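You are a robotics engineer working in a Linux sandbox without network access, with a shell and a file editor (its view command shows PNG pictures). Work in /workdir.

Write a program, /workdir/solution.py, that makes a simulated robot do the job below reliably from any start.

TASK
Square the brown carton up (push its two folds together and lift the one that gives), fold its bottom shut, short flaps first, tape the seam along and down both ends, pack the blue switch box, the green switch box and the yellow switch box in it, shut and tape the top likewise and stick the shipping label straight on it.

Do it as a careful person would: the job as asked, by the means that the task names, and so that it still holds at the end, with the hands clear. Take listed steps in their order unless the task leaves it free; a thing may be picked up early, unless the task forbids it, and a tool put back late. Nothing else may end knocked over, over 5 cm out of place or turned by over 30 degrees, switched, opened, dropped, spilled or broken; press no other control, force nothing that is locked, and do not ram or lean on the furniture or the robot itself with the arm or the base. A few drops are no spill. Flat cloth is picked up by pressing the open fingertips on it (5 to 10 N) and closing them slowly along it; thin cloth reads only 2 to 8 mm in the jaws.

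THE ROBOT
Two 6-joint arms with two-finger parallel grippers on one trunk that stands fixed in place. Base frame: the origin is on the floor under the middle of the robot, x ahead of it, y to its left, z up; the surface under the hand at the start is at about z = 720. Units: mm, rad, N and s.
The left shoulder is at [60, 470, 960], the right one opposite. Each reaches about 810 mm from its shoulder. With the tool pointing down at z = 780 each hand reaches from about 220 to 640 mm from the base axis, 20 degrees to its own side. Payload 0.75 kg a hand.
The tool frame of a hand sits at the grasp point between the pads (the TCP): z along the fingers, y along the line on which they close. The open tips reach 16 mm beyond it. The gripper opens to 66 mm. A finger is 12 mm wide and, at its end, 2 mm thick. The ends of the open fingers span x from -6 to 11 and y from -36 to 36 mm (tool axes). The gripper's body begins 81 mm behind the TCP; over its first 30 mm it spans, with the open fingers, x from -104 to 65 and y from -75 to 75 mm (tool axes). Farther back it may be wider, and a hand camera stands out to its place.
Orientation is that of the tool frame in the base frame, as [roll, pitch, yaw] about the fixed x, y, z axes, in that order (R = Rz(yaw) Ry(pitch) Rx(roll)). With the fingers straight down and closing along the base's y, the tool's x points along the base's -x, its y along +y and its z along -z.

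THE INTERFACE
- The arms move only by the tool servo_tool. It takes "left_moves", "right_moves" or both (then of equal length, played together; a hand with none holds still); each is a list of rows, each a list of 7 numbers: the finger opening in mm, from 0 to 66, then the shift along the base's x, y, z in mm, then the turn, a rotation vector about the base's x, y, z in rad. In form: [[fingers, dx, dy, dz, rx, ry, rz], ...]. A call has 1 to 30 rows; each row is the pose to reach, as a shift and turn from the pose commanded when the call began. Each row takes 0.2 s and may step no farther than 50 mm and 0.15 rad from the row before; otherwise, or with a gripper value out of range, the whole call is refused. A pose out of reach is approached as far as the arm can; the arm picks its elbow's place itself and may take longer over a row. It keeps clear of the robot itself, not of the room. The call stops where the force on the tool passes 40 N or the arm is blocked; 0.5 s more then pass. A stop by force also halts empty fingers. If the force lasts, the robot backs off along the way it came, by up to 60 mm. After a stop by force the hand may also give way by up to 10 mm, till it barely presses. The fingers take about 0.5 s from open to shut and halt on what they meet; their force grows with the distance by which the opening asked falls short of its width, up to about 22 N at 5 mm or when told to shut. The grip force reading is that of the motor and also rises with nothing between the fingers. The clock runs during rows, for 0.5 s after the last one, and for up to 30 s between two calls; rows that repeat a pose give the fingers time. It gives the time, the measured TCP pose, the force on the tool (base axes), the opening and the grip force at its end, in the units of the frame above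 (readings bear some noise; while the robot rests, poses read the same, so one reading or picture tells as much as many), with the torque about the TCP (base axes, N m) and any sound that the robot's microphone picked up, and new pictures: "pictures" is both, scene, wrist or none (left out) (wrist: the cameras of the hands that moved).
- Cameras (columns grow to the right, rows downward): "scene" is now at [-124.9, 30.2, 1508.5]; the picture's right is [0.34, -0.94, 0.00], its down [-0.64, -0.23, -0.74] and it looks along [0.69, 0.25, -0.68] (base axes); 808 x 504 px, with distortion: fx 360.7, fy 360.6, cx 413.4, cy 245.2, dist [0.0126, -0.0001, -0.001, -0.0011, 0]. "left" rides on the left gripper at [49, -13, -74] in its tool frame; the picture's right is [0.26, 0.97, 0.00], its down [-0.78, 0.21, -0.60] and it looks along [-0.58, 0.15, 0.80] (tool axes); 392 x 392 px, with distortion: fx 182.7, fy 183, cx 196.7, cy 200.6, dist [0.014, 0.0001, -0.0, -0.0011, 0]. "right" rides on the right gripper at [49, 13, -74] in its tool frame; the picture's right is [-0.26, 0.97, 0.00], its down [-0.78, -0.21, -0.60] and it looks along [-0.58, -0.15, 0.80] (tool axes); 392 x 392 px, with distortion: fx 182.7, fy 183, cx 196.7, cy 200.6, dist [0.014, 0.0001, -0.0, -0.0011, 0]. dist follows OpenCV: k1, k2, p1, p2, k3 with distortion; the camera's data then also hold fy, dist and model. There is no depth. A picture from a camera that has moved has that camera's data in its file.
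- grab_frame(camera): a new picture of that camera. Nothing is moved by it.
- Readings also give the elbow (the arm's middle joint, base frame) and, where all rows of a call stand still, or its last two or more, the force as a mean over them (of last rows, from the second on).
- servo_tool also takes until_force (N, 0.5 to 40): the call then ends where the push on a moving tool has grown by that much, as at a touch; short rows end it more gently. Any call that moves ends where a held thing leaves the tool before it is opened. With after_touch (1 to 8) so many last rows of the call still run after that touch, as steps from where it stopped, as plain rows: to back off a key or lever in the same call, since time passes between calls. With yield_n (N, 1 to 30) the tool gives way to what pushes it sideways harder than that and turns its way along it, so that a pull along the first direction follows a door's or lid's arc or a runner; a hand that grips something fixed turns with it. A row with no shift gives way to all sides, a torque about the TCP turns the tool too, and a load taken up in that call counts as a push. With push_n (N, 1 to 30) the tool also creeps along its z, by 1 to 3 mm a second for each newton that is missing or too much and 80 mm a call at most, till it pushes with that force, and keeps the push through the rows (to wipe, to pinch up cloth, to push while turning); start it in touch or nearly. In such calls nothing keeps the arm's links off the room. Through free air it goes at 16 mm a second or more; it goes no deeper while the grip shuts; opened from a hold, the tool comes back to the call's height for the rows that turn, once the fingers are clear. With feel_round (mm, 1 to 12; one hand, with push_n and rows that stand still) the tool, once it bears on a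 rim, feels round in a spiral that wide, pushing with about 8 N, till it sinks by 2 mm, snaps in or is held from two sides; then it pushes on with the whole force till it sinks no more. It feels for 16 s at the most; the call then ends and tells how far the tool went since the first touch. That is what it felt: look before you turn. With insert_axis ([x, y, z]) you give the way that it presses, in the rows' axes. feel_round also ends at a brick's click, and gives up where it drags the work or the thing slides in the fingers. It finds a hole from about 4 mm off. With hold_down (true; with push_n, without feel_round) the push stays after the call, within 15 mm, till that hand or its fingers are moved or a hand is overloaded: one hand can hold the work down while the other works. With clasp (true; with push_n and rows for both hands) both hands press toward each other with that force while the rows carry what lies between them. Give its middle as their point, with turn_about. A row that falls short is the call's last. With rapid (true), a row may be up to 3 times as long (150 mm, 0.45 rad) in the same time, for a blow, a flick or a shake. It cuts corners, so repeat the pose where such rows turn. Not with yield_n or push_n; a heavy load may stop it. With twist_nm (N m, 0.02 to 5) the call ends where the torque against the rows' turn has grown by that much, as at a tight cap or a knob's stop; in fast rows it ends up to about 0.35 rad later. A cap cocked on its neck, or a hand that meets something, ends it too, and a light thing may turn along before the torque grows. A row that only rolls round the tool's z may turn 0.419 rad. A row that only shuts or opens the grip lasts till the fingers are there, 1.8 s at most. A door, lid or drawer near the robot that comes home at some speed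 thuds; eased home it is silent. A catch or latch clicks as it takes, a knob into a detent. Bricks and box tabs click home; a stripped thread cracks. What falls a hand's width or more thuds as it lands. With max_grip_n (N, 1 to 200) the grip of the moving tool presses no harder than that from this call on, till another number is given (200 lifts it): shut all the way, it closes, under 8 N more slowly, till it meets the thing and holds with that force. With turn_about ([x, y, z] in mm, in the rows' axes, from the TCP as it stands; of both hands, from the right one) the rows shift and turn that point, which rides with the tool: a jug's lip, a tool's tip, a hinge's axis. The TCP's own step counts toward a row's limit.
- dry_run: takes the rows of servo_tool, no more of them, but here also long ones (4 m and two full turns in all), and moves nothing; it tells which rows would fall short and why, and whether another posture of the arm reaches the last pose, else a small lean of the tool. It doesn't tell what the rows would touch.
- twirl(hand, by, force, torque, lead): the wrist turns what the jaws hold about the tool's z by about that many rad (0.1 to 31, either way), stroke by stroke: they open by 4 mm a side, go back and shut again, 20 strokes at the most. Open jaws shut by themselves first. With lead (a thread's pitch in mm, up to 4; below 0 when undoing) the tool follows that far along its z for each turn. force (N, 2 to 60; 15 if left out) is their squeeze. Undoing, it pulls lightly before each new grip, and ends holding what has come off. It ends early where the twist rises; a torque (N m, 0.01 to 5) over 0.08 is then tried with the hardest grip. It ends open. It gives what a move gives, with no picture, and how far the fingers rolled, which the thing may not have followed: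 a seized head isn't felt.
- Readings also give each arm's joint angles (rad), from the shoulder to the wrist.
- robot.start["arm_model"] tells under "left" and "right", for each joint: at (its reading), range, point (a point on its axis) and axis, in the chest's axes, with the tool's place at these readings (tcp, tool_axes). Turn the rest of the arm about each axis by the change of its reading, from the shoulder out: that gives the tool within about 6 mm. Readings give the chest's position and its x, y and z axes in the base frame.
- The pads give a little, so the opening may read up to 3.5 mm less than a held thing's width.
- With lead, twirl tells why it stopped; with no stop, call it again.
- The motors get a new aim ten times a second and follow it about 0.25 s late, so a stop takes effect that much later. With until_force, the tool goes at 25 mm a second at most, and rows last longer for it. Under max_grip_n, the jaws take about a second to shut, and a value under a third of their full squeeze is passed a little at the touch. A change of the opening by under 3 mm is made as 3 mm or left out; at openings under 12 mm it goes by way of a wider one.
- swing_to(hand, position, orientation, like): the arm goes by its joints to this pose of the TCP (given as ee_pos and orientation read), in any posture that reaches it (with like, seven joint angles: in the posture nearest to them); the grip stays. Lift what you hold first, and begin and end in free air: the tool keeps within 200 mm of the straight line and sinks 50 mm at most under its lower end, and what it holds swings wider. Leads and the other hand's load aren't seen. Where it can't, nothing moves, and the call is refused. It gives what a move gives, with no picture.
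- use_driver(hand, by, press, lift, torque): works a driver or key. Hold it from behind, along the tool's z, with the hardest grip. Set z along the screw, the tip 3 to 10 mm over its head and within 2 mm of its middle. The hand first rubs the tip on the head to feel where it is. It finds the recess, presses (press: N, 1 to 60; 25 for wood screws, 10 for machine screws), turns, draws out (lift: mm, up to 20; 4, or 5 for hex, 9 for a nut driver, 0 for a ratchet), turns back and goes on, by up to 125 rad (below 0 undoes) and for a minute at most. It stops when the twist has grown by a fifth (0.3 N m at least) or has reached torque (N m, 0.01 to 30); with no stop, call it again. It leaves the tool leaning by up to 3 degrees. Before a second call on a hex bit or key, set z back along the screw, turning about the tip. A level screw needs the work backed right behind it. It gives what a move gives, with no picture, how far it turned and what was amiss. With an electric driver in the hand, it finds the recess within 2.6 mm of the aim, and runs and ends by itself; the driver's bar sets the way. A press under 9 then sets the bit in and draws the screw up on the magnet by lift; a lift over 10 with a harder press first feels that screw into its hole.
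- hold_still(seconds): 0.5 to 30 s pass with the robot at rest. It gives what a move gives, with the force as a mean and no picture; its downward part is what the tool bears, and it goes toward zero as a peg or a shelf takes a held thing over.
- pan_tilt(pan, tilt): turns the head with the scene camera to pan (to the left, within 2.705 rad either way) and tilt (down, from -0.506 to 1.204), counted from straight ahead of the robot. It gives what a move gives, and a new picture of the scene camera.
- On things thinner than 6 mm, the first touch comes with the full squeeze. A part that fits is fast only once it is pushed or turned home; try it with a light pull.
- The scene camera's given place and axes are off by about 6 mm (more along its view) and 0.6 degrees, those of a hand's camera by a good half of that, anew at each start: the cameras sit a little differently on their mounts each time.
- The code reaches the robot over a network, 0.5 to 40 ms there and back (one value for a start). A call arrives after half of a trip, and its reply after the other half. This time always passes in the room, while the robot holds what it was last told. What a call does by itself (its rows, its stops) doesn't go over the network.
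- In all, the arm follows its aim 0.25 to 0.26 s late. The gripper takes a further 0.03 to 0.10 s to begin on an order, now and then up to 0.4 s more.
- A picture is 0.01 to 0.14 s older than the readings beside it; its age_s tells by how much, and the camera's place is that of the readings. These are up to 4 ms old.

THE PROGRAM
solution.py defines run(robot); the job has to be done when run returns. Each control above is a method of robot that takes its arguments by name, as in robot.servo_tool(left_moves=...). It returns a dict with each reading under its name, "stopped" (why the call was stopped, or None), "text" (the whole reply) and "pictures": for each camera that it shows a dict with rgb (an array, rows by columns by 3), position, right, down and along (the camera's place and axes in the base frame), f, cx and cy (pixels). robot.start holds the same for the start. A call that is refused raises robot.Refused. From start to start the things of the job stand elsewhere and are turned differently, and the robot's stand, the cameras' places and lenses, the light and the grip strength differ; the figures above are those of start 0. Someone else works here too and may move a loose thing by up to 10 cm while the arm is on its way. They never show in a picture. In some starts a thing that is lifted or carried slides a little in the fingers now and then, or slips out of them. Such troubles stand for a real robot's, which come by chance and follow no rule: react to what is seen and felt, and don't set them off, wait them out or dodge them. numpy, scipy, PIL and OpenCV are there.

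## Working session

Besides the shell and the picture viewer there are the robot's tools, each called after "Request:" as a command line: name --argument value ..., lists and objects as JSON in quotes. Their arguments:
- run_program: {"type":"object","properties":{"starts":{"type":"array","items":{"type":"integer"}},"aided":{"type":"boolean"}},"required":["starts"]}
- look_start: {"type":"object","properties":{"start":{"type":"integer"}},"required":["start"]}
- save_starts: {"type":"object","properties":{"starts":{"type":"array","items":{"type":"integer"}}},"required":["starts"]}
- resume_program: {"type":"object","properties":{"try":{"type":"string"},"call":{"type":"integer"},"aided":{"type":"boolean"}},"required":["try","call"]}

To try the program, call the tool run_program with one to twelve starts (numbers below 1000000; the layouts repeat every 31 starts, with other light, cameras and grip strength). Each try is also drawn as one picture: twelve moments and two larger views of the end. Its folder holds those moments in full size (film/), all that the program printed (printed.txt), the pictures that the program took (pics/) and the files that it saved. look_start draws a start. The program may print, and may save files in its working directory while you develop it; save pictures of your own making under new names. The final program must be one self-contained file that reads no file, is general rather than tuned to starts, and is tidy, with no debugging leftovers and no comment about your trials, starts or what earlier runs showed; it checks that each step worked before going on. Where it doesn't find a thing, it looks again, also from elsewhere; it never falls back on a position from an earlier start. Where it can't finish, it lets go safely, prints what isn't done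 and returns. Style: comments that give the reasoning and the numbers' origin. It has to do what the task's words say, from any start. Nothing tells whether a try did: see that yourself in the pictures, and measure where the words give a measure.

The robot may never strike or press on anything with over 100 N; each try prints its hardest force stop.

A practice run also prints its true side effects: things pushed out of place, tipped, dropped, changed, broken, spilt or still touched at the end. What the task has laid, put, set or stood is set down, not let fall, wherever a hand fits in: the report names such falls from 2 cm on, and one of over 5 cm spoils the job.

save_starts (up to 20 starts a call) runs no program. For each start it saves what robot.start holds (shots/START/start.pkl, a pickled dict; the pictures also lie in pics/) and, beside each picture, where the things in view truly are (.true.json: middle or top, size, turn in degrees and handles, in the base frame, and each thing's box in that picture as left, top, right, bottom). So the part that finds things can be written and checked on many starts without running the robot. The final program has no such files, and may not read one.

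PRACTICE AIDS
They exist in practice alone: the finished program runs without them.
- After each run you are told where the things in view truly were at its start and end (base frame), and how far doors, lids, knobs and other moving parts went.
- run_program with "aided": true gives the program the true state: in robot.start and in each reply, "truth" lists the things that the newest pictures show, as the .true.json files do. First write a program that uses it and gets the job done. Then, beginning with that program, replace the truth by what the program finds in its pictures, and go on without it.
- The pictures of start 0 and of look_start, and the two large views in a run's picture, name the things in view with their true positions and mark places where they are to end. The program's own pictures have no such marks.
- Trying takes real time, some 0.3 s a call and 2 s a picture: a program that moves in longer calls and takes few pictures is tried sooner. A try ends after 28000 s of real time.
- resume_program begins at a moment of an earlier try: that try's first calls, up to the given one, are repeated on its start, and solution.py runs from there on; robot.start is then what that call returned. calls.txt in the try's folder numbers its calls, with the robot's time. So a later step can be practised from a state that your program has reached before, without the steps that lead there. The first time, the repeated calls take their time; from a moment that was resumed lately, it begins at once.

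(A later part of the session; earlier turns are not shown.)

```bash
cd /workdir && cat src/k_tape.py
```

```text
# ----------------------------------------------------------------------------------------------
# Taping.  The tape sticks where the roller presses on the seam, and parts when the gun is drawn off.
# ----------------------------------------------------------------------------------------------
# The hand in the gun's frame: the pads flat on the handle, near the roll so that the weight turns it least.
GUN_GRIP = (vec(-75, -26.3, 32), aim(0, 90, 180))
GUN_MASS, GUN_CENTRE = 0.42, vec(-31, -17, 28)     # from the motors' torques with the gun in hand
GUN_BALLS = np.array([(-168, -27, 27, 24), (-125, -27, 27, 24), (68, -45, 28, 40), (100, -55, 28, 33),
                      *[(*(28 * level(k * np.pi / 3) + 28 * Z), 37) for k in range(6)]], float)
# What the hand's camera goes by: the core and the handle's ends; its middle is mirrored in the fingers.
GUN_MARKS = (GUN[1], block("pink", (20, 19, 26), (-177, -26.3, 30)), block("red", (16, 19, 26), (-69, -26.3, 30)))
# Lifted flat in a weak grip, the gun droops by up to 55 degrees, so its nose needs this lift to clear the bench.
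NOSE, STEEP, CLEAR = vec(110, -60, 0), 55 * DEG, 200.0
# The roller's way: place along the carton, height over the creases, the gun's lean, and newtons
# toward the left and downward.  Tape sticks from 3 N on.  The lean follows the pressing, since a
# twist of 0.8 N m pries a weak grip open.  The soft arm would hang on a corner, so the roller goes
# right past each one before it presses the next face.
END, TOP, TAIL, PRESS = LENGTH / 2 + CARD + ROLLER_RADIUS, CARD / 2 + ROLLER_RADIUS, 42.0, 5.5
COMING = ((END + 45, -10, 54), (END + 35, -TAIL, 72), (END + 8, -TAIL, 72))
UP_THE_END = ((END, -TAIL, 72, 3, 0), (END, -TAIL, 72, PRESS, 0), (END, -25, 72, PRESS, -1), (END, -2, 72, PRESS, -1),
              (END, TOP + 2, 45, 1.5, 0), (END - 22, TOP + 3, 8, 0, 0), (END - 27, TOP, -5, 1, 6), (0, TOP, -9, 1.5, 6))
DOWN_THE_END = ((-70, TOP, -12, 1.5, 6), (18 - END, TOP, -22, 1.5, 6), (-END - 4, 9, -50, 0, 0), (-END - 4, -5, -74, 0, 0),
                (-END, -7, -74, -3, 0), (-END, -7, -74, -PRESS, 0), (-END, -22, -76, -PRESS, 1), (-END, -TAIL - 4, -76, -PRESS, 1))
LEAVING = ((-END - 25, -TAIL, -76), (-END - 50, 80, -50))
LOWEST_GRIP = 900.0                # the hand hangs 60 mm below this, over the robot's own table


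def held_gun(slide=0.0, sink=0.0, droop=0.0, twist=0.0):
    """The gun's pose in the tool's frame.  It can slide between the pads and droop about their
    lower end, and the fingers give to a twist."""
    R = rot_y(-droop) @ rot_z(twist)
    return compose((vec(slide, 0, sink) + 10 * (Z - R @ Z), R), invert(GUN_GRIP))


def hold_gun(arm, *moves):
    p, R = held_gun(*moves)
    arm.point, arm.load = p + R @ ROLLER, (GUN_MASS, p + R @ GUN_CENTRE)
    arm.held = np.vstack([moved(GUN_BALLS, held_gun(droop=droop)) for droop in (0, STEEP / 2, STEEP)])


def gun_in_hand(job, guesses=((0, 0), (0, 0.3), (0, 0.6), (0, 0.9), (18, 0), (36, 0))):
    """How the gun has moved in the right hand, as that hand's camera sees it: held_gun's
    arguments.  The guesses are of its slide and droop."""
    arm, camera = job.right, job.rig.look("right")

    def scene(x):
        return [(camera, part.posed(compose(arm.pose, held_gun(*x)))) for part in GUN_MARKS]

    fits = [Fit(scene, (slide, 0, droop, 0), (8, 4, 0.15, 0.07), (40, 28, 20, 15, 15), spacing=3) for slide, droop in guesses]
    moves = max(fits, key=lambda fit: (np.abs(fit.misses) < 2.5).sum()).x
    say('      gun',moves/(1,1,DEG,DEG),max(int((np.abs(f.misses) < 2.5).sum()) for f in fits))
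    hold_gun(arm, *moves)
    return moves


def gun_grasp(arm, place, grip):
    """The hand's pose on a gun that lies there, turned a little if the wrist would be at its end."""
    grasp = compose(on_bench(place), grip)
    for turn in (0, 3, -3, 6, -6, 9, -9):
        pose = (grasp[0], rot_z(turn * DEG) @ grasp[1])
        if arm.plan([raised(pose, CLEAR), pose])[1] > 0.03:
            return pose
    raise Failed("the tape gun's place is out of reach")


def take_gun(job):
    """Lift the tape gun; False if it has gone."""
    arm = job.right
    place = job.places["gun"] = job.places["gun"] if "gun" in job.places else job.search("gun", arm)
    grasp = gun_grasp(arm, place, GUN_GRIP)
    job.begin({arm: [(*raised(grasp, 120), 50.0), grasp]})
    for height, speed, doubt in ((50, 150, 6), (0, 60, 2)):
        cameras = [job.rig.look(name) for name in ("right", "scene")[:1 + bool(height)]]
        place = Fit(lambda x: [(camera, part.posed(on_bench(x))) for camera in cameras for part in GUN],
                    place, (doubt, doubt, doubt / 80), (16, 10, 6, 4, 3), spacing=5).x
        say('   gun place',place/(1,1,DEG),[round(filled(cameras[0], part.posed(on_bench(place))),2) for part in GUN[:2]])
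        if min(filled(cameras[0], part.posed(on_bench(place))) for part in GUN[:2]) < 0.6:
            break
        grasp = gun_grasp(arm, place, GUN_GRIP)
        job.move({arm: [raised(grasp, height)]}, speed)
    else:
        if arm.pose[0][2] < arm.target[0][2] + 7:      # else a finger stands on something
            job.rig.grip(arm, 0, rest=2)
    if not 15 < arm.width < 27:
        job.let_go(arm, 50.0)
        job.move({arm: [raised(grasp, 120)]})
        job.note("gun", find_gun(job.rig.look("right")))
        return False
    if job.gun_home is None:
        job.gun_home = place
    del job.places["gun"]
    hold_gun(arm)
    job.back_off(arm, CLEAR, 80)
    return True


def straighten_gun(job):
    """Undo a droop: with the gun's nose on the bench the hand tips over till it is square to the gun
    again.  So steep, the weight has too little lever to turn it, and it is kept so from then on."""
    arm, paths = job.right, []
    for x, y in ((490, -540), (490, -620), (540, -520), (450, -580)):
        R = rot_z(heading(shoulder("right") - vec(x, y, 0)))
        spot = vec(x, y, BENCH + (rot_y(STEEP) @ (GUN_GRIP[0] - NOSE))[2])
        paths.append([(spot + up * Z, R @ rot_y(tip) @ GUN_GRIP[1])
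                      for up, tip in ((35, 0), (0, 0), (0, STEEP), (20, STEEP + 0.17), (80, STEEP + 0.3))])
    path = job.best(arm, paths, "bench")
    job.begin({arm: path})
    job.move({arm: path[1:]}, 110)


def put_gun_back(job):
    """Over its place, the gun is laid down about its nose, however far it droops."""
    arm = job.right
    slide, sink, droop, twist = gun_in_hand(job)
    down = gun_grasp(arm, job.gun_home, invert(held_gun(slide, sink, 0, twist) if droop < 0.3 else held_gun()))
    job.begin({arm: [raised(down, CLEAR + max(slide, 0)), down]})
    nose, droop = compose(on_bench(job.gun_home), (NOSE, np.eye(3)))[0], gun_in_hand(job)[2] + slide / 100
    axis = level(job.gun_home[2] + SQUARE)
    arc = [(nose + from_rotvec(axis * angle) @ (down[0] - nose), down[1]) for angle in np.linspace(np.clip(droop, 0.1, 1.2), 0.08, 5)]
    job.move({arm: [raised(arc[0], 12)] + arc}, 90)
    job.move({arm: [down]}, 30, rest=1)
    job.let_go(arm, 50.0)
    job.places["gun"] = job.gun_home
    job.back_off(arm, -100 * arm.target[1][:, 2])
    job.note("gun", find_gun(job.rig.look("right")))


def gun_returned(job):
    """One step toward having the gun where it was found; True once it is seen there."""
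    if job.right.load or ("gun" not in job.places or not gun_at_home(job)) and take_gun(job):
        put_gun_back(job)
    return "gun" in job.places and gun_at_home(job)


def gun_at_home(job):
    off = job.places["gun"] - job.gun_home
    say('   gun home',off[:2],wrap(off[2])/DEG)
    return norm(off[:2]) < 25 and abs(wrap(off[2])) < 15 * DEG


def rolling(carton, held, x, height, lean, *_):
    """The hand whose gun has its roller there."""
    roller, reach = carton.at(x, 0, height)[2], (ROLLER - GUN_GRIP[0])[:2]
    least = heading(reach) - np.arccos(np.clip((LOWEST_GRIP - roller) / norm(reach), -1, 1))
    most = heading(ROLLER) + np.arccos(np.clip((BENCH + 60 - roller) / norm(ROLLER[:2]), -1, 1))     # the roll over the bench
    lean = np.clip(lean * DEG, least, most)
    front = -Z * np.cos(lean) - X * np.sin(lean)
    R = np.column_stack([front, np.cross(-Y, front), -Y])
    return compose(compose(carton.pose, (vec(x, 0, LONG_CREASE + height) - R @ ROLLER, R)), invert(held))


def steadying(carton, skew, height=0.0):
    """The left hand, shut, on the back flap beside the tape's way; skewed out of the gun's way."""
    return hand_at(carton.at(-88, 60, CARD / 2 + height), aim(carton.place[2] / DEG - skew, 25), 0.0, TIP_LOWEST)


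def ready_gun(job):
    """Bring the gun before the carton; how it sits in the fingers, or None if it had to be laid down."""
    for attempt in range(4):
        moves = slide, _, droop, _ = gun_in_hand(job)
        if abs(droop) > 9 * DEG:
            straighten_gun(job)
        elif abs(slide) > 12:
            break
        elif attempt:
            return moves
        job.begin({job.right: [rolling(job.carton, held_gun(), *stage) for stage in COMING + UP_THE_END + DOWN_THE_END + LEAVING]})
    put_gun_back(job)


def run_tape(job, harder):
    """One pass of the gun, with the left hand holding the flaps before and after.  The tape is
    heard to rip off its roll every 20 or 40 mm and to snap where the roller loses the carton, so
    this tells whether it went on in one piece."""
    left, right, sounds = job.left, job.right, job.rig.sounds
    moves = ready_gun(job)
    if moves is None:
        return False
    carton, fit = refit([job.rig.look()], job.carton)
    say('   refit',carton.place/(1,1,DEG),fit.share)
    if fit.share < 0.3:                    # it has been pushed away, or its flaps have come up
        put_gun_back(job)
        job.withdraw(left)
        shut_flaps(job)
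        return False
    job.carton = carton
    held, (middle, R) = held_gun(*moves), carton.pose
    job.move({right: [rolling(carton, held, *stage) for stage in COMING]}, 80)

    def roll(stages):
        nonlocal held
        heard, off = len(sounds), 0.0
        for x, height, lean, leftward, downward in stages:
            push = R @ vec(-leftward, 0, -downward) * harder     # the left hand pushes back, or the light carton would slide
            job.move({right: [rolling(carton, held, x + off, height, lean)], left: [left.target]}, 50,
                     push={right: push, left: -0.6 * push * (1, 1, 0) - HOLD * Z})
            if abs(leftward) > 2:      # the fingers give, and the wall is where the roller meets it
                held = held_gun(*gun_in_hand(job, [moves[::2]]))
                off = np.clip((compose(right.pose, (right.point, np.eye(3)))[0] - middle) @ R[:, 0] - x, -12, 12)
            p,Q=right.pose; say('      ',(x,height,lean),(p+Q@right.point-carton.at(0,0,0))@R,right.force@R,sounds[heard:])
        return sounds[heard:].count("rip") >= 4 and "snap" not in sounds[heard:]

    if not roll(UP_THE_END):
        job.move({right: [raised(right.target, 110)], left: [left.target]}, 100, push={left: -HOLD * Z})
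        return False
    held = held_gun(*gun_in_hand(job, [moves[::2]]))
    skew = next((skew for skew in (36, 33, 30, 27) if left.plan([left.target, steadying(carton, skew)])[1] > 0.02), 24)
    job.move({left: [holding(carton, -68, 0, 15), steadying(carton, skew, 25), steadying(carton, skew, 6)]}, 100)
    job.move({left: [steadying(carton, skew)]}, 30, push={left: -HOLD * Z}, rest=1)
    whole = roll(DOWN_THE_END)
    job.move({right: [rolling(carton, held, *stage) for stage in LEAVING], left: [left.target] * 2}, 100, push={left: -HOLD * Z})
    job.back_off(left, 40)
    return whole


def tape_contrast(camera, carton, line):
    """By how much, at the least, the seam's line is more orange or, with its gloss, whiter and brighter
    than the card beside it at these places and heights.  Tape makes that 0.25 or more, bare card under 0.08."""
    points = np.array([[carton.at(x, y, height) for y in (-12, -7, 7, 12, -50, -42, 42, 50)] for x, height in line])
    orange, bright = (np.median(v[:, :4], 1) - np.median(v[:, 4:], 1)
                      for v in (camera.at("hue", points).sum(-1), np.log(camera.at("light", points) + 8)))
    contrast = np.abs(orange) + 2 * np.maximum(bright, 0)
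    say('   tape',camera.name,np.round(100*contrast).astype(int))
    return contrast.min()


def taped(job):
    """Does the head see tape all along the seam, and each hand down its end of the carton?"""
    job.park()
    carton = job.find_carton()
    contrasts = [tape_contrast(job.rig.look(), carton, [(x, CARD / 2) for x in range(-100, 101, 20)])]
    for arm in job.rig.arms:
        s = -SIDE[arm.side]
        job.begin({arm: job.best(arm, [
            [hand_at(carton.at(s * (LENGTH / 2 + out), -4 * s * skew, 130), aim(carton.place[2] / DEG + 90 + 90 * s - skew, dip), OPEN, CAMERA_AT)]
            for out, dip in ((160, 60), (120, 70)) for skew in (0, 12, -12, 25, -25)])})
        contrasts.append(tape_contrast(job.rig.look(arm.side), carton, [(s * (LENGTH / 2 + CARD), -down) for down in (8, 16, 24, 32)]))
        job.park(arm)
    return min(contrasts) > 0.14
```

```bash
cd /workdir && cat src/d_things.py src/e_find.py src/f_travel.py
```

```text
# ----------------------------------------------------------------------------------------------
# The things of the job, with the sizes measured on them.  A place is (x, y, heading).
# ----------------------------------------------------------------------------------------------
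LENGTH, WIDTH, FLAP, CARD = 220.0, 160.0, 80.0, 3.5    # the carton's inside, its flaps, its card
LONG_CREASE, SHORT_CREASE = 51.0, 47.0     # from half height; the long flaps close over the short
FOLDED, SQUARE = 2 * DEG, 90 * DEG         # the angle at a fold; a shut flap has turned by SQUARE too
FRONT, LEFT, BACK, RIGHT = range(4)
BOX = vec(115, 52, 46)
BOXES = ("blue", "green", "yellow")        # in the task's order
LABEL, FEEDER_TOP = vec(114, 76, 0.3), BENCH + 75


def on_bench(place, height=0.0):
    """The pose of a place at this height over the bench."""
    return vec(place[0], place[1], BENCH + height), rot_z(place[2])


class Carton:
    """The carton as last seen.  Its frame lies in its middle: x toward the right (short) wall, y
    toward the back (long) wall, z toward the flaps to be shut next.  It is "lying" on its front
    wall, "inverted" on its open top flaps, or "upright" on its shut bottom.  Flap angles count
    inward from in line with the wall: the upper four, then the lower four."""

    def __init__(self, stance, place, corner=SQUARE, upper=(0, 0, 0, 0)):
        self.stance, self.place, self.corner = stance, np.array(place, float), corner
        self.flaps = np.r_[upper, [SQUARE * (stance == "upright")] * 4].astype(float)

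    def changed(self, **values):
        other = Carton(self.stance, self.place)
        other.__dict__.update(self.__dict__, **values)
        return other

    def with_upper(self, *angles):
        return self.changed(flaps=np.r_[angles, self.flaps[4:]])

    def sprung(self):
        """Let go, folded flaps spring back by about half, unless a long one keeps the short ones down."""
        front, left, back, right = self.flaps[:4]
        front, short = (30 * DEG if 55 * DEG < front < 80 * DEG else front), (SQUARE if front > 20 * DEG else 62 * DEG)
        return self.with_upper(*np.minimum((front, left, back, right), (51 * DEG, short) * 2))

    def shut(self):
        return self.with_upper(*[SQUARE] * 4)

    @property
    def foot(self):
        """From its middle down to what it stands on, or will stand on."""
        return LONG_CREASE + (CARD / 2 if self.flaps[4] > SQUARE / 2 else FLAP)

    @property
    def pose(self):
        if self.stance == "lying":
            p, R = on_bench(self.place, CARD + WIDTH / 2 * np.sin(self.corner))
            return p, R @ rot_x(SQUARE)
        return on_bench(self.place, self.foot)

    def walls(self):
        """For each wall: its middle, direction, inward normal, half length and crease height."""
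        slant, normal = level(self.corner), level(self.corner - SQUARE)
        return [(middle - inward * CARD / 2, along, inward, half, crease) for middle, along, inward, half, crease in (
            (-WIDTH / 2 * slant, X, Y, LENGTH / 2, LONG_CREASE), (-LENGTH / 2 * X, slant, normal, WIDTH / 2, SHORT_CREASE),
            (WIDTH / 2 * slant, X, -Y, LENGTH / 2, LONG_CREASE), (LENGTH / 2 * X, slant, -normal, WIDTH / 2, SHORT_CREASE))]

    def shape(self, pose=None):
        """The four walls, then the eight flaps, which 6 mm slots keep apart."""
        walls = self.walls()
        centres = [middle for middle, *_ in walls]
        axes = [np.column_stack([along * half, Z * crease, inward * CARD / 2]) for _, along, inward, half, crease in walls]
        for n, angle in enumerate(self.flaps):
            (middle, along, inward, half, crease), end = walls[n % 4], Z * (1 if n < 4 else -1)
            out, face = end * np.cos(angle) + inward * np.sin(angle), inward * np.cos(angle) - end * np.sin(angle)
            centres.append(middle + end * crease + out * FLAP / 2)
            axes.append(np.column_stack([along * (half - 3), out * FLAP / 2, face * CARD / 2]))
        return Shape("carton", centres, axes).posed(pose or self.pose)

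    def at(self, x, y, height):
        """A point of the standing carton; the height counts from the upper long creases."""
        p, R = self.pose
        return p + R @ vec(x, y, LONG_CREASE + height)

    def on_flap(self, wall, degrees, radius, along=0.0, off=0.0):
        """A point so far off the outer face of an upper flap at this angle, and that face's normal."""
        (p, R), (middle, direction, inward, _, crease) = self.pose, self.walls()[wall]
        out = Z * np.cos(degrees * DEG) + inward * np.sin(degrees * DEG)
        face = Z * np.sin(degrees * DEG) - inward * np.cos(degrees * DEG)
        return p + R @ (middle + direction * along + Z * crease + out * radius + face * (CARD / 2 + off)), R @ face


def box_shape(colour, place, lift=0.0):
    """A box as far as its colour reaches in the pictures."""
    return block(colour, BOX - (3, 1.4, 0.3)).posed(on_bench(place, BOX[2] / 2 + lift))


def drum(colour, radius, height, centre, sides=16):
    """An upright cylinder, as blocks that make up a polygon."""
    half = np.diag([radius * 0.99, radius * np.tan(np.pi / sides), height / 2])
    return Shape(colour, [centre] * (sides // 2), [rot_z(2 * np.pi * k / sides) @ half for k in range(sides // 2)])


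# Tape gun frame: origin on the roll's axis, in the plane of the side that it lies on; x from the
# handle toward the roller, z along the roll's axis.
GUN = (block("red", (126, 19, 26), (-124, -26.3, 30)), drum("red", 36.2, 0.5, (0, 0, 55)), drum("roll", 53, 49, (0, 0, 28.5)))
GUN_BULK = joined(block("gun", (130, 24, 44), (-122, -27, 24)), drum("gun", 53, 58, (0, 0, 29), 8), block("gun", (90, 52, 58), (75, -48, 29)))
ROLLER, ROLLER_RADIUS = vec(106, -59, 28), 12.0

# The label's frame: its middle, x toward the feeder's back.  The feeder stands 26 mm behind it.
LABEL_SHAPE = block("white", LABEL, (0, 0, FEEDER_TOP - BENCH))
FEEDER_BULK = block("feeder", (122, 122, 75), (26, 0, 37.5))

# The robot's own table, and the nearest that the wall and the backward-leaning instruction board stand.
FURNITURE = joined(block("room", (800, 1600, 400), (-195, 0, 635)), block("room", (200, 3000, 1200), (1000, 0, 1000)),
                   block("room", (100, 760, 340), (50, 0, 170)).posed((vec(660, -170, BENCH), rot_y(30 * DEG))))
BENCH_TOP = block("room", (1800, 3000, 200), (500, 0, BENCH - 100))
# ----------------------------------------------------------------------------------------------
# Finding things anywhere on the bench: templates are slid over a view from straight above.
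# ----------------------------------------------------------------------------------------------
AREA = ((120.0, 820.0), (-860.0, 560.0))       # x and y of all the bench that a hand can reach


def from_above(camera, name, height, cell):
    xs, ys = (np.arange(*span, cell) for span in AREA)
    return camera.at(name, np.stack([*np.meshgrid(xs, ys, indexing="ij"), np.full((len(xs), len(ys)), height)], -1))


def search(layers, template, radius, cell, angles):
    """Best (x, y, heading) and score.  template(u, v) gives a weight for each layer."""
    half = int(radius / cell)
    dx, dy = np.meshgrid(*[np.arange(-half, half + 1) * cell] * 2, indexing="ij")
    best = (-np.inf, None)
    for angle in angles:
        c, s = np.cos(angle), np.sin(angle)
        total = sum(cv2.filter2D(layer, -1, weights.astype(np.float32), borderType=cv2.BORDER_CONSTANT)
                    for layer, weights in zip(layers, template(c * dx + s * dy, c * dy - s * dx)))
        i, j = np.unravel_index(np.argmax(total), total.shape)
        if total[i, j] > best[0]:
            best = (float(total[i, j]), vec(AREA[0][0] + i * cell, AREA[1][0] + j * cell, angle))
    return best[1], best[0]


def rectangle(u, v, length, width):
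    return ((np.abs(u) < length / 2) & (np.abs(v) < width / 2)).astype(float)


def mean_of(mask):
    return mask / max(mask.sum(), 1)


def flat_shape(place):
    return Carton("lying", place, FOLDED).shape()


def find_flat_carton(camera):
    """The place of the folded carton, or None."""
    cell, length, width = 5.0, LENGTH + WIDTH, 2 * (LONG_CREASE + FLAP)

    def template(u, v):
        inside = rectangle(u, v, length, width)
        return [(2 * inside - rectangle(u, v, length + 40, width + 40)) / inside.sum()]

    middle, score = search([from_above(camera, "votes", BENCH + 10, cell)], template, 265, cell, np.arange(0, 180, 3) * DEG)
    if score < 0.5:
        return None
    fits = []
    for angle in (middle[2], middle[2] - np.pi):
        place = Fit(lambda x: [(camera, flat_shape(x))], vec(*middle[:2], angle), (10, 10, 0.05), (8, 5, 3)).x
        # The dark slots between the flaps lie 30 mm off the middle, and tell one end from the other.
        p, R = on_bench(place, 12)
        ys = np.r_[-125:-55:4, 55:125:4]
        light = camera.at("light", p + np.array([[(x, y, 0) for y in ys] for x in np.arange(-46.0, -13)]) @ R.T).mean(1)
        fits.append((light.min() / np.median(light), place))
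    return min(fits, key=lambda f: f[0])[1]


def find_box(camera, colour, lift=0.0):
    """The place of a switch box so high over the bench, or None: a coloured top with a pale label."""
    cell, top = 3.0, BENCH + lift + BOX[2]
    coloured = from_above(camera, colour, top, cell)
    light = from_above(camera, "light", top, cell)
    pale = (np.linalg.norm(from_above(camera, "hue", top, cell) - 0.05, axis=-1) < 0.3) & (light > 90)

    def template(u, v):
        face, label = rectangle(u, v, BOX[0], BOX[1]), rectangle(u, v, 80, 40)
        ends = face * (np.abs(u) > 42)
        round_ = rectangle(u, v, BOX[0] + 40, BOX[1] + 40) - rectangle(u, v, BOX[0] + 8, BOX[1] + 8)
        return [mean_of(ends) + 0.4 * mean_of(face - label - ends > 0) - 0.6 * mean_of(label) - 0.8 * mean_of(round_),
                0.3 * mean_of(label) - 0.3 * mean_of(ends)]

    place, score = search([coloured, pale.astype(np.float32)], template, 95, cell, np.arange(0, 180, 6) * DEG)
    if score < 0.45:
        return None
    return Fit(lambda x: [(camera, box_shape(colour, x, lift))], place, (6, 6, 0.08), (4, 3, 3), spacing=5).x


def find_gun(camera):
    """The place of the tape gun on the bench, or None: a red core, and a red handle lower down."""
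    cell = 4.0

    def template(u, v):
        radius, handle = np.hypot(u, v), rectangle(u + 125, v + 27, 110, 20)
        return [0.5 * mean_of(radius < 34) - 0.3 * mean_of((radius > 44) & (radius < 60)),
                0.5 * mean_of(handle) - 0.3 * mean_of(rectangle(u + 125, v + 27, 110, 70) - handle)]

    layers = [from_above(camera, "red", BENCH + height, cell) for height in (53, 34)]
    place, score = search(layers, template, 200, cell, np.arange(0, 360, 6) * DEG)
    if score < 0.45:
        return None
    return Fit(lambda x: [(camera, part.posed(on_bench(x))) for part in GUN], place, (6, 6, 0.06), (5, 4, 3), spacing=5).x


def find_label(camera):
    """The place of the label on its black feeder, or None.  The feeder hands it toward the robot."""
    cell = 3.0
    light, white = (from_above(camera, name, FEEDER_TOP, cell) for name in ("light", "white"))
    black = np.clip(3 - 4.5 * light / np.median(light), 0, 1)

    def template(u, v):
        label = rectangle(u, v, *LABEL[:2])
        feeder = rectangle(u - 15, v, 140, 114) * (1 - rectangle(u, v, *LABEL[:2] + 8))
        return [0.5 * mean_of(label), mean_of(feeder) - 0.7 * mean_of(label)]

    place, score = search([white, black], template, 110, cell, np.arange(-80, 81, 5) * DEG)
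    if score < 0.8:
        return None
    return Fit(lambda x: [(camera, LABEL_SHAPE.posed(on_bench(x)))], place, (5, 5, 0.06), (3, 3, 2), spacing=4).x


def find_thing(camera, name):
    return find_gun(camera) if name == "gun" else find_label(camera) if name == "label" else find_box(camera, name)


def filled(camera, shape):
    """The share of the outline that has the shape's colour just inside, where the black robot does not hide it."""
    _, _, pixels, normals = shape.outline(camera, 4)
    inside = pixels[:, None] - normals[:, None] * vec(2, 4, 6)[:, None]
    inside = inside[(camera.sample("light", inside) > 55).all(1)] if len(pixels) else ()
    return float((camera.sample(shape.colour, inside) > 0.35).any(1).mean()) if len(inside) > 8 else 0.0


def bulk_of(name, place):
    return box_shape(name, place) if name in BOXES else (GUN_BULK if name == "gun" else FEEDER_BULK).posed(on_bench(place))


# ----------------------------------------------------------------------------------------------
# Finding the opened carton again near where it should be.
# ----------------------------------------------------------------------------------------------
# How far the upper flaps may be off.  The front one shows only against the carton itself, so it is left out.
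UPPER_FLAPS = np.r_[0, [0.1] * 3, [0] * 4]


def agreement(camera, shape, shifts=np.zeros((1, 3))):
    """For each shift of the shape, from -1 to 1: is it brown inside its outline, and not outside?"""
    blocks, places, pixels, normals = shape.outline(camera, 12)
    if len(pixels) < 10:
        return np.full(len(shifts), -1.0)
    edge = camera.project(shape.points(blocks, places) + shifts[:, None])
    return sum(camera.sample("votes", edge - way * normals) - camera.sample("votes", edge + way * normals)
               for way in (3, 9)).mean(1) / 4


def refit(cameras, carton, corner=0.0, flaps=0.0, place=(10, 10, 0.08), reaches=(9, 6, 4, 3)):
    """The carton fitted to pictures, and the fit; the arguments tell how far its numbers may be off."""
    def state(x):
        return carton.changed(place=x[:3], corner=x[3], flaps=x[4:])

    start = np.r_[carton.place, carton.corner, carton.flaps]
    spread = np.r_[place, corner, np.broadcast_to(flaps, 8)]
    free = np.eye(len(start))[spread > 0]

    def scene(x):
        shape = state(start + x @ free).shape()
        return [(camera, shape) for camera in cameras]

    fit = Fit(scene, np.zeros(len(free)), spread[spread > 0], reaches, spacing=6)
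    return state(start + fit.x @ free), fit


def find_carton(camera, carton, corners=None, within=40.0, turn=8):
    """The carton, looked for within so many mm and degrees of where it was, or None.  `corners`
    are the corner angles to try, if that angle is unknown."""
    flaps = UPPER_FLAPS * (carton.flaps < 80 * DEG) * (carton.corner > 60 * DEG)
    steps = np.arange(-within, within + 1, 13.0)
    shifts = np.array([(x, y, 0) for x in steps for y in steps])
    guesses = []
    for corner in corners or [carton.corner]:
        for angle in np.arange(-turn, turn + 1, 8) * DEG:
            guess = carton.changed(place=carton.place + angle * Z, corner=corner)
            scores = agreement(camera, guess.shape(), shifts)
            guesses.append((scores.max(), guess.changed(place=guess.place + shifts[scores.argmax()])))
    best = [guess for _, guess in sorted(guesses, key=lambda g: -g[0])[:4]]
    found, fit = max((refit([camera], guess, 0.2 * bool(corners), flaps) for guess in best), key=lambda f: f[1].share)
    found.share = fit.share
    return found if fit.share > 0.6 else None
# ----------------------------------------------------------------------------------------------
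# Getting about without touching anything.  An arm is a set of balls.
# ----------------------------------------------------------------------------------------------
PARKED = vec(-0.35, -0.45, 1.95, 0, 1.45, 0)       # drawn back and turned out, off the head's view
MARGIN = 25.0                                      # a swinging arm is up to 15 mm off its way
# Tool x, y, z and radius, from side views of a hand: wrist, motor, mount, rail, camera.
HAND_BALLS = np.array([(0, 0, -195, 42), (0, 0, -155, 42), (-12, 0, -115, 40), (-55, 0, -128, 26), (-90, 0, -122, 36),
                       *[(0, y, -87, 27) for y in (-58, -30, 0, 30, 58)], (52, 0, -87, 22)], float)
FINGER_BALLS = np.array([(3, 0, 11, 6), (1, 5, -3, 11), (-1, 10, -22, 17), (-12, 15, -50, 20), (12, 15, -50, 20)], float)


def moved(balls, pose):
    return np.column_stack([pose[0] + balls[:, :3] @ pose[1].T, balls[:, 3]])


def placed(balls, *places):
    return np.vstack([moved(balls, on_bench(place)) for place in places])


def hand_balls(pose, opening, held=()):
    finger = FINGER_BALLS + (0, opening / 2, 0, 0)
    return moved(np.vstack([HAND_BALLS, finger, finger * (1, -1, 1, 1), *held]), pose)


def arm_balls(arm, q, opening=None):
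    p, R, points, _ = chain(arm.side, q)
    forearm = np.column_stack([np.linspace(points[2], points[3], 6)[:5], np.full(5, 45)])
    return np.vstack([hand_balls((p, R), arm.opening if opening is None else opening, arm.held), forearm])


def clearance(balls, shape):
    return float((shape.distance(balls[:, :3]) - balls[:, 3]).min())


def gap_between(a, b):
    return float((np.linalg.norm(a[:, None, :3] - b[None, :, :3], axis=-1) - a[:, None, 3] - b[None, :, 3]).min())


def hand_at(point, R, opening=None, local=TIP):
    """The pose, and opening if any, that brings this point of the tool to that point."""
    pose = (np.asarray(point, float) - R @ local, R)
    return pose if opening is None else (*pose, opening)


def raised(pose, by):
    """The pose shifted by a vector, or upward by a number."""
    return (pose[0] + (by * Z if np.isscalar(by) else by), *pose[1:])


def route(arm, goal, obstacles):
    """Postures that lead to the goal by clear swings: the shortest way through a few that lie
    above its two ends, or that have the arm drawn up."""
    other = next(a for a in arm.rig.arms if a is not arm)
    other_balls = arm_balls(other, other.goal)

    def room(q):
        balls = arm_balls(arm, q)
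        return min(clearance(balls, obstacles), gap_between(balls, other_balls))

    nodes = [arm.goal, goal]
    for end in (arm.goal, goal):
        p, R = forward(arm.side, end)
        inward = -level(heading(p - shoulder(arm.side)))
        shifts = (70 * Z, 150 * Z, 150 * Z + 100 * inward, 260 * Z + 100 * inward, 40 * Z - 80 * R[:, 2])
        nodes += [inverse(arm.side, p + shift, R, end) for shift in shifts]
        nodes += [np.r_[waist, bent, end[3:]] for waist in (end[0], 0.0) for bent in ((-0.35, 1.45), (-0.2, 0.9))]
    within = [np.clip(q, JOINT_LOW + 0.1, JOINT_HIGH - 0.1) for q in nodes[2:] + [PARKED] if q is not None]
    nodes = nodes[:2] + [q for q in within if room(q) > MARGIN]
    # An end that is itself close to something may be left or reached that closely.
    needs = [min(room(q), MARGIN) - 3 for q in nodes[:2]] + [MARGIN - 3] * (len(nodes) - 2)
    queue, done = [(0.0, [0])], set()
    while queue:
        cost, way = heapq.heappop(queue)
        if way[-1] in done:
            continue
        if len(way) > 1:
            a, b = nodes[way[-2]], nodes[way[-1]]
            count = 2 + int(np.abs((b - a) * (2, 2, 1.5, 1, 1, 0.7)).max() / 0.08)
            if any(room(a + (b - a) * k / count) < min(MARGIN - 3, needs[way[-2]] + 3 * k - 3, needs[way[-1]] + 3 * (count - k) - 3)
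                   for k in range(1, count)):
                continue
        if way[-1] == 1:
            return [nodes[n] for n in way[1:]]
        done.add(way[-1])
        for n, q in enumerate(nodes):
            if n not in done:
                heapq.heappush(queue, (cost + 0.3 + norm((q - nodes[way[-1]]) * (2, 2, 1.5, 1, 1, 0.7)), way + [n]))
    raise Failed(f"the {arm.side} arm finds no clear way")


def travel(arm, goal, obstacles):
    """Swing to these joint angles round everything in the way."""
    for _ in range(3):
        if np.abs(goal - arm.goal).max() < 1e-3:
            return
        for q in route(arm, goal, obstacles):
            # Through a straight wrist the robot may come out in the other posture; resync mends that.
            if not arm.rig.swing({arm: q}) or np.abs(arm.read() + arm.offset - q).max() > 0.3:
                arm.rig.resync(arm)
                break
    if np.abs(goal - arm.goal).max() > 1e-3:
        raise Failed(f"the {arm.side} arm is blocked")
```

```bash
cd /workdir && cat src/h_job.py src/j_shut.py src/p_run.py
```

```text
# ----------------------------------------------------------------------------------------------
# The state of the job, and what all its steps need.
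# ----------------------------------------------------------------------------------------------
# Where the carton stands to be shut and taped: both hands reach all of it, each from its own end.
WORK = vec(420, -200, -70 * DEG)
AMPLE = 10.0       # mm of room that count as enough on a straight move


class Job:
    def __init__(self, rig):
        self.rig, self.left, self.right = rig, rig.left, rig.right
        self.carton = None
        self.places = {}                   # of the boxes, the "gun" and the "label", while on the bench
        self.gun_home = None
        self.carried = None                # (arm, colour, where it stood, grip) of the last box taken

    def shapes(self, *left_out):
        """The loose things."""
        shapes = [bulk_of(name, place) for name, place in self.places.items() if name not in left_out]
        return shapes + ([] if "carton" in left_out else [self.carton.shape()])

    def things(self, *left_out):
        """All that an arm has to keep clear of."""
        return joined(FURNITURE, *self.shapes(*left_out), *([] if "bench" in left_out else [BENCH_TOP]))

    def park(self, *arms):
        for arm in arms or (self.right, self.left):
            travel(arm, PARKED, self.things())

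    def merit(self, arm, path, obstacles, first=0):
        """The room round the arm on this path, in mm, or that left in the joints if it is scarcer."""
        joints = arm.plan(path)[1]
        if joints <= 0:
            return -np.inf
        postures = [inverse(arm.side, *pose[:2]) for pose in path]
        balls = np.vstack([arm_balls(arm, q, *pose[2:]) for q, pose in zip(postures[first:], path[first:])])
        bend = min(q[4] for q in postures)                 # a straight wrist may flip over
        return min(80 * joints, 50 * bend, clearance(balls, obstacles))

    def best(self, arm, paths, *left_out):
        """The first of these paths that has ample room, or else the roomiest."""
        obstacles, merits = self.things(*left_out), []
        for path in paths:
            merits.append(self.merit(arm, path, obstacles))
            if merits[-1] > AMPLE:
                break
        return paths[int(np.argmax(merits))]

    def begin(self, paths):
        """Bring each hand to the first pose of its path, in a posture that suits all of it."""
        postures = {arm: arm.plan(path) for arm, path in paths.items()}
        for arm, (q, room) in postures.items():
            if room < 0:
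                raise Failed(f"the {arm.side} hand cannot reach its work")
        for arm, (q, _) in postures.items():
            travel(arm, q, self.things())
            if len(paths[arm][0]) > 2 and paths[arm][0][2] != arm.opening and not arm.load:
                self.rig.grip(arm, paths[arm][0][2])

    def move(self, paths, speed=150.0, **options):
        """A move in which nothing should stop the hands."""
        if not self.rig.move(paths, speed, **options):
            raise Jammed(f"a hand was stopped: {self.rig.reading['stopped']}")

    def back_off(self, arm, by, speed=120.0):
        self.move({arm: [raised(arm.target, by)]}, speed)

    def let_go(self, arm, opening=OPEN):
        arm.unload()
        self.rig.grip(arm, opening, rest=1)

    def withdraw(self, *arms):
        """After a mishap: get each hand away from what it is at, upward or backward as there is room."""
        obstacles = self.things()
        for arm in arms or (self.right, self.left):
            if np.abs(arm.goal - PARKED).max() < 0.01:
                continue
            if not arm.load:
                self.let_go(arm, max(arm.opening, min(arm.width + 14, OPEN)))
            back = -arm.target[1][:, 2]
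            paths = [[arm.target] + [raised(arm.target, k * way) for k in (0.3, 0.6, 1)]
                     for way in (150 * Z, 90 * back + 40 * Z, 70 * Z, 50 * back)]
            path = max(paths, key=lambda p: sum(self.merit(arm, [p[0], pose], obstacles, 1) for pose in p[1:]))
            with contextlib.suppress(Failed):      # as far as it reaches
                for pose in path[1:]:
                    self.rig.move({arm: [pose]}, 80)
            self.rig.resync(arm)

    def note(self, name, place):
        """A thing was not where it was thought to be, but here; None if that is not known."""
        self.places.pop(name, None)
        if place is not None:
            self.places[name] = place

    def look_round(self, *arms):
        """With the arms out of the way, bring the places of the loose things up to date."""
        self.park(*arms)
        camera, carton = self.rig.look(), self.carton.shape()

        def hidden(name, place):           # partly behind the carton, a thing seems to lie elsewhere
            shape = bulk_of(name, place)
            return (carton.depth(camera.p, shape.points(*shape.outline(camera, 25)[:2]) - camera.p) < 1).mean() > 0.15

        for name, known in self.places.items():
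            place = find_thing(camera, name)
            if place is not None and not (hidden(name, known) and hidden(name, place)):
                self.places[name] = place
        return camera

    def search(self, name, *arms):
        """The place of a loose thing: as the head sees it, or else one of these hands from over the bench."""
        self.park(*arms)
        place = find_thing(self.rig.look(), name)
        for arm, spot in ((self.right, (450, -480)), (self.left, (450, 170)), (self.right, (620, -280)), (self.left, (580, 0))):
            if place is None and arm in (arms or self.rig.arms):
                spot = vec(*spot, BENCH)
                self.begin({arm: [viewing(spot, aim(heading(spot - shoulder(arm.side)) / DEG, 105), 400)]})
                place = find_thing(self.rig.look(arm.side), name)
                self.park(arm)
        if place is None:
            raise Failed(f"the {name} is not to be found")
        return place

    def find_carton(self, *others, **unknown):
        """Look for the carton as it should now be, or as it may also be; first with the arms where they are."""
        for attempt in range(3):
            if attempt:
                self.park()
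            if attempt == 2:
                unknown.update(within=220.0, turn=88)
            camera = self.rig.look()
            found = list(filter(None, (find_carton(camera, guess, **unknown) for guess in (self.carton, *others))))
            if found:
                self.carton = max(found, key=lambda carton: carton.share)
                return self.carton
        raise Failed("the carton is not to be seen as it should be")

    def carton_stayed(self):
        """With the hands about to touch it: is the carton still where it was seen?"""
        found, fit = refit([self.rig.look()], self.carton)
        return fit.share > 0.25 and norm((found.place - self.carton.place) * (1, 1, 130)) < 6


def together(*stages):
    """Paths for both hands from stages that each give a pose for both."""
    return {arm: [stage[arm] for stage in stages] for arm in stages[0]}
# ----------------------------------------------------------------------------------------------
# Shutting the four upper flaps.  They spring back, and a long one jams on a short one that is not
# within 4 degrees of shut, so one hand always holds what is shut while the other folds on.
# ----------------------------------------------------------------------------------------------
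SKEW = 18      # degrees off the carton's length for the left hand, whose wrist would else be straight
HOLD = 13.0    # N with which it holds the flaps down: they spring with about 8, and one fingertip would sink in at 14


def hook(carton, wall, angle, radius, along, off=0.0):
    """The right hand, upright and open astride a flap, whose outer finger draws that flap in."""
    point = carton.on_flap(wall, max(angle, 0), radius, along, off)[0]
    if angle < 0:                          # a flap that leans out meets the pad with its edge
        edge, face = carton.on_flap(wall, angle, FLAP, along)
        point = edge + off * level(heading(face)) - (FLAP - radius) * Z
    outer = -1 if wall == RIGHT else 1     # so turned, the hand's bulky back is away from the other hand
    return hand_at(point, aim(carton.place[2] / DEG + 90 * (wall == RIGHT), 90), OPEN, vec(3, outer * OPEN / 2, 16))


def poke(carton, angle, off=0.0):
    """The left hand, shut, with its tip on the left flap."""
    R = aim(carton.place[2] / DEG + SKEW, np.interp(angle, (0, 90), (3, 33)))
    return hand_at(carton.on_flap(LEFT, angle, 52, 0, off)[0], R, 0.0, TIP_LOWEST)


def nip(carton, angle, opening, depth=36.0):
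    """The left hand astride the front flap's left edge, turned with that flap."""
    point = carton.on_flap(FRONT, angle, 46 + 0.18 * (36 - depth), depth + 3 - LENGTH / 2, -CARD / 2)[0]
    return hand_at(point, carton.pose[1] @ rot_x(-angle * DEG) @ aim(0, 10), opening)


def holding(carton, x, y, height=0.0):
    """The left hand, open, with its tips on the shut flaps; it comes from the back, out of the tape's way."""
    return hand_at(carton.at(x, y, CARD / 2 + height), aim(carton.place[2] / DEG - 28, 29), OPEN, TIP_LOWEST)


def fold_short_flaps(job):
    carton, left, right = job.carton, job.left, job.right
    start = {wall: carton.flaps[wall] / DEG for wall in (LEFT, RIGHT)}
    approach = [{left: poke(carton, start[LEFT], 40), right: raised(hook(carton, RIGHT, start[RIGHT], 68, 28, 14), 60)},
                {left: poke(carton, start[LEFT], 12), right: hook(carton, RIGHT, start[RIGHT], 68, 28, 14)},
                {left: poke(carton, start[LEFT]), right: hook(carton, RIGHT, start[RIGHT], 68, 28)}]
    # The two pushes cancel, so the light carton stays put.  The left flap leads at the end, to
    # come under the right hand's idle finger; the open fingers just span the gap between the flaps.
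    angles = [(a, a, 68) for a in range(int(max(start.values())) + 14, 40, 14)] + [(50, 45, 68), (70, 60, 69), (86, 75, 70), (92, 90, 72)]
    stages = [{left: poke(carton, a), right: hook(carton, RIGHT, b, radius, 28)} for a, b, radius in angles]
    paths = together(*approach, *stages)
    job.begin({left: paths[left] + [nip(carton, a, 0) for a in (0, 60)] + [holding(carton, -68, 0)], right: paths[right]})
    if not job.carton_stayed():
        return False
    job.move(together(*approach[1:]), 60)
    job.carton = carton.changed(corner=SQUARE).with_upper(carton.flaps[FRONT], SQUARE, carton.flaps[BACK], SQUARE)
    for stage, (a, b, radius) in zip(stages, angles):
        job.move(together(stage), 50, push={left: -4.3 * carton.on_flap(LEFT, a, 0)[1], right: -4.3 * carton.on_flap(RIGHT, b, 0)[1]})
    job.move({right: [hook(carton, RIGHT, 90, 78.7, 28), raised(hook(carton, RIGHT, 90, 78.7, 28), -11)]}, 25, push={right: -5 * Z}, rest=1)
    return True


def fold_long_flaps(job):
    left, right = job.left, job.right
    carton = refit([job.rig.look()], job.carton)[0]
    along, inward = carton.pose[1].T[:2]
    start, aside = carton.flaps[FRONT] / DEG - 2, raised(poke(carton, 90), 45 * Z - 80 * along)
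    if start < 18:
        job.move({left: [raised(left.target, 15 * Z - 20 * along), aside]}, 120)
        lifting = [raised(right.target, 40), raised(right.target, 125)]
    else:                                  # a second go: the front flap keeps the short ones down
        job.begin({left: [aside, nip(carton, start, 36, -25), nip(carton, 60, 0), holding(carton, -68, 0)],
                   right: [raised(hook(carton, BACK, 0, 70, -10), 45), hook(carton, BACK, 90, 48.7, -10)]})
        lifting = []
    for start in start + vec(0, -18, 18):  # the fingers feel for the flap
        job.move({left: [nip(carton, start, 36, -25), nip(carton, start, 36)]}, 120)
        job.rig.grip(left, 0, rest=2)
        if left.width > 0.8:
            break
        job.move({left: [nip(carton, start, 0, -25)]}, 120)
    else:
        raise Jammed("the fingers missed the front flap")
    job.carton = carton.with_upper(60 * DEG, *carton.flaps[1:4])
    for a, newtons in ((20, 3), (40, 5), (60, 8)):
        if a > start:
            job.move({left: [nip(carton, a, 0)]}, 60, push={left: -newtons * Z})

    start = carton.flaps[BACK] / DEG
    beside = hook(carton, BACK, start, 70, -10, 14)
    job.move({right: [*lifting, raised(beside, 45), beside, hook(carton, BACK, start, 70, -10)]}, 150)
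    for a in np.linspace(start, 46, 4)[1:]:
        push = -6.5 * carton.on_flap(BACK, a, 0)[1]
        job.move({right: [hook(carton, BACK, a, 70, -10)], left: [left.target]}, 50,
                 push={right: push, left: -0.7 * (push @ inward) * inward - 8 * Z})
    astride, job.carton = hook(carton, BACK, 90, 48.7, -10), carton.shut()
    job.move({right: [raised(astride, 28)], left: [left.target]}, 50, push={right: -9 * Z, left: -4 * Z})
    job.move({left: [nip(carton, 60, 14)]}, rest=1)
    job.move({left: [nip(carton, 60, 14, -25)]}, 80)
    job.move({right: [astride]}, 30, push={right: -11 * Z}, rest=1)
    job.move({left: [holding(carton, -95, 0, 25), holding(carton, -68, 0, 6)]}, 120)
    job.move({left: [holding(carton, -68, 0)]}, 30, push={left: -HOLD * Z}, rest=1)
    job.back_off(right, 70)


def hold_down(job):
    """Press the left hand on the folded flaps again, unless it is still there."""
    left, carton = job.left, job.carton
    path = [holding(carton, -85, 0, 75), holding(carton, -68, 0, 6), holding(carton, -68, 0)]
    if norm(left.target[0] - path[-1][0]) > 15:
        job.carton = carton.sprung()
        job.begin({left: path})
        job.move({left: path[1:2]}, 80)
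        job.move({left: path[2:]}, 30, push={left: -HOLD * Z}, rest=1)
    job.carton = carton.shut()


def flaps_are_shut(job):
    """A flap that stands up spoils the carton's outline, and one that has jammed keeps the hand up."""
    carton, fit = refit([job.rig.look()], job.carton)
    say('   shut?',carton.place/(1,1,DEG),round(fit.share,2),job.left.pose[0][2] - job.left.target[0][2])
    if fit.share < 0.3 or job.left.pose[0][2] > job.left.target[0][2] + 12:
        return False
    job.carton = carton
    return True
# ----------------------------------------------------------------------------------------------
# The job.  Each step begins with a look at how things stand, so it can be repeated till it is done.
# ----------------------------------------------------------------------------------------------
def repeat(job, step, tries, *arms):
    """Call the step till it tells that it is done.  After a mishap these arms, or both, withdraw."""
    trouble = "it did not work"
    for attempt in range(tries):
        try:
            if step(attempt):
                return
        except Failed as error:
            trouble = error
            say('   TROUBLE',error)
            job.withdraw(*arms)
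    raise Failed(trouble)


def get_bearings(job):
    job.places = survey(job.rig)
    job.carton = Carton("lying", job.places.pop("carton"), FOLDED)
    for name in (*BOXES, "gun", "label"):
        if name not in job.places:
            job.places[name] = job.search(name)


def open_carton(job):
    bites = itertools.cycle(BITES)

    def step(_):
        empty_hands(job)
        camera = job.look_round()
        if job.carton.corner < 8 * DEG:
            place = find_flat_carton(camera)
            if place is None:
                raise Failed("the flat carton is not to be seen")
            job.carton = Carton("lying", place, FOLDED)
            if not room_made(job):
                return False
        else:
            job.find_carton(corners=CORNERS, within=80.0, turn=16)
        return square_up(job, next(bites))

    repeat(job, step, 30)


def see_stance(job, *stances):
    """Look which of these stances the carton has; the one that it should have is tried first."""
    camera = job.look_round()
    for within, turn in ((60.0, 16), (220.0, 88)):
        for stance in sorted(stances, key=lambda s: s != job.carton.stance):
            guess = job.carton.changed(stance=stance)
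            shut = max(guess.flaps) > SQUARE / 2           # taped flaps keep it square
            found = find_carton(camera, guess, None if shut else CORNERS[-3:], within, turn)
            if found:
                job.carton = found
                return stance
    raise Failed("the carton is not to be seen as it should be")


def set_up(job, stance):
    """Stand the lying carton up where it is to be worked on."""
    def step(_):
        if see_stance(job, "lying", stance) == stance:
            return True
        stand_up(job, stance)

    repeat(job, step, 5)


def turn_over(job):
    def step(_):
        job.look_round()
        if job.find_carton(LAID_DOWN, Carton("inverted", WORK, upper=[SQUARE] * 4)).stance == "lying":
            return True
        move_carton(job, LAID_DOWN)

    repeat(job, step, 4)
    set_up(job, "upright")


def shut_flaps(job):
    def step(_):
        if not carton_at_work(job):
            return False
        if job.carton.flaps[BACK] > 30 * DEG:          # all four have been folded
            hold_down(job)
        elif job.carton.flaps[FRONT] > 20 * DEG or fold_short_flaps(job):
            fold_long_flaps(job)
            job.park(job.right)
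        else:
            return False
        if not flaps_are_shut(job):
            raise Jammed("the flaps are not shut")
        return True

    repeat(job, step, 6)


def tape_seam(job):
    def one_pass(attempt):
        if not job.right.load:
            repeat(job, lambda _: take_gun(job), 4, job.right)
        hold_down(job)
        return run_tape(job, 1 + 0.1 * attempt)

    for _ in range(2):
        job.gun_home = None
        repeat(job, one_pass, 5, job.right)
        job.park(job.left)
        repeat(job, lambda _: gun_returned(job), 4)
        if taped(job):
            return
    print("The tape was heard to go on, but is not seen all along the seam.")


STEPS = (("finding the things", get_bearings),
         ("squaring the carton up", open_carton),
         ("standing it bottom up", lambda job: set_up(job, "inverted")),
         ("folding the bottom shut", shut_flaps),
         ("taping the bottom", tape_seam),
         ("turning the carton over", turn_over),
         ("packing the boxes", lambda job: repeat(job, lambda _: pack_next(job), 24)),
         ("folding the top shut", shut_flaps),
         ("taping the top", tape_seam),
         ("sticking the label on", lambda job: repeat(job, lambda _: stick_label(job), 3)))


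def leave_off(job):
    """Put down what is held and get the hands clear, as far as that can be done."""
    for action in (job.withdraw, lambda: empty_hands(job), job.park):
        try:
            action()
        except (Failed, job.rig.robot.Refused) as error:
            print(f"While clearing away: {error}.")


def work(job, first=0):
    for number, (name, step) in list(enumerate(STEPS))[first:]:
        say('== STEP',number,name,'call',job.rig.n)
        try:
            step(job)
        except (Failed, job.rig.robot.Refused) as error:
            say('GAVE UP',error)
            print(f"Stopped, because {error}.  Not done: {', '.join(name for name, _ in STEPS[number:])}.")
            if job.carton:
                leave_off(job)
            return
    job.park()


def run(robot):
    work(Job(Rig(robot)))
```

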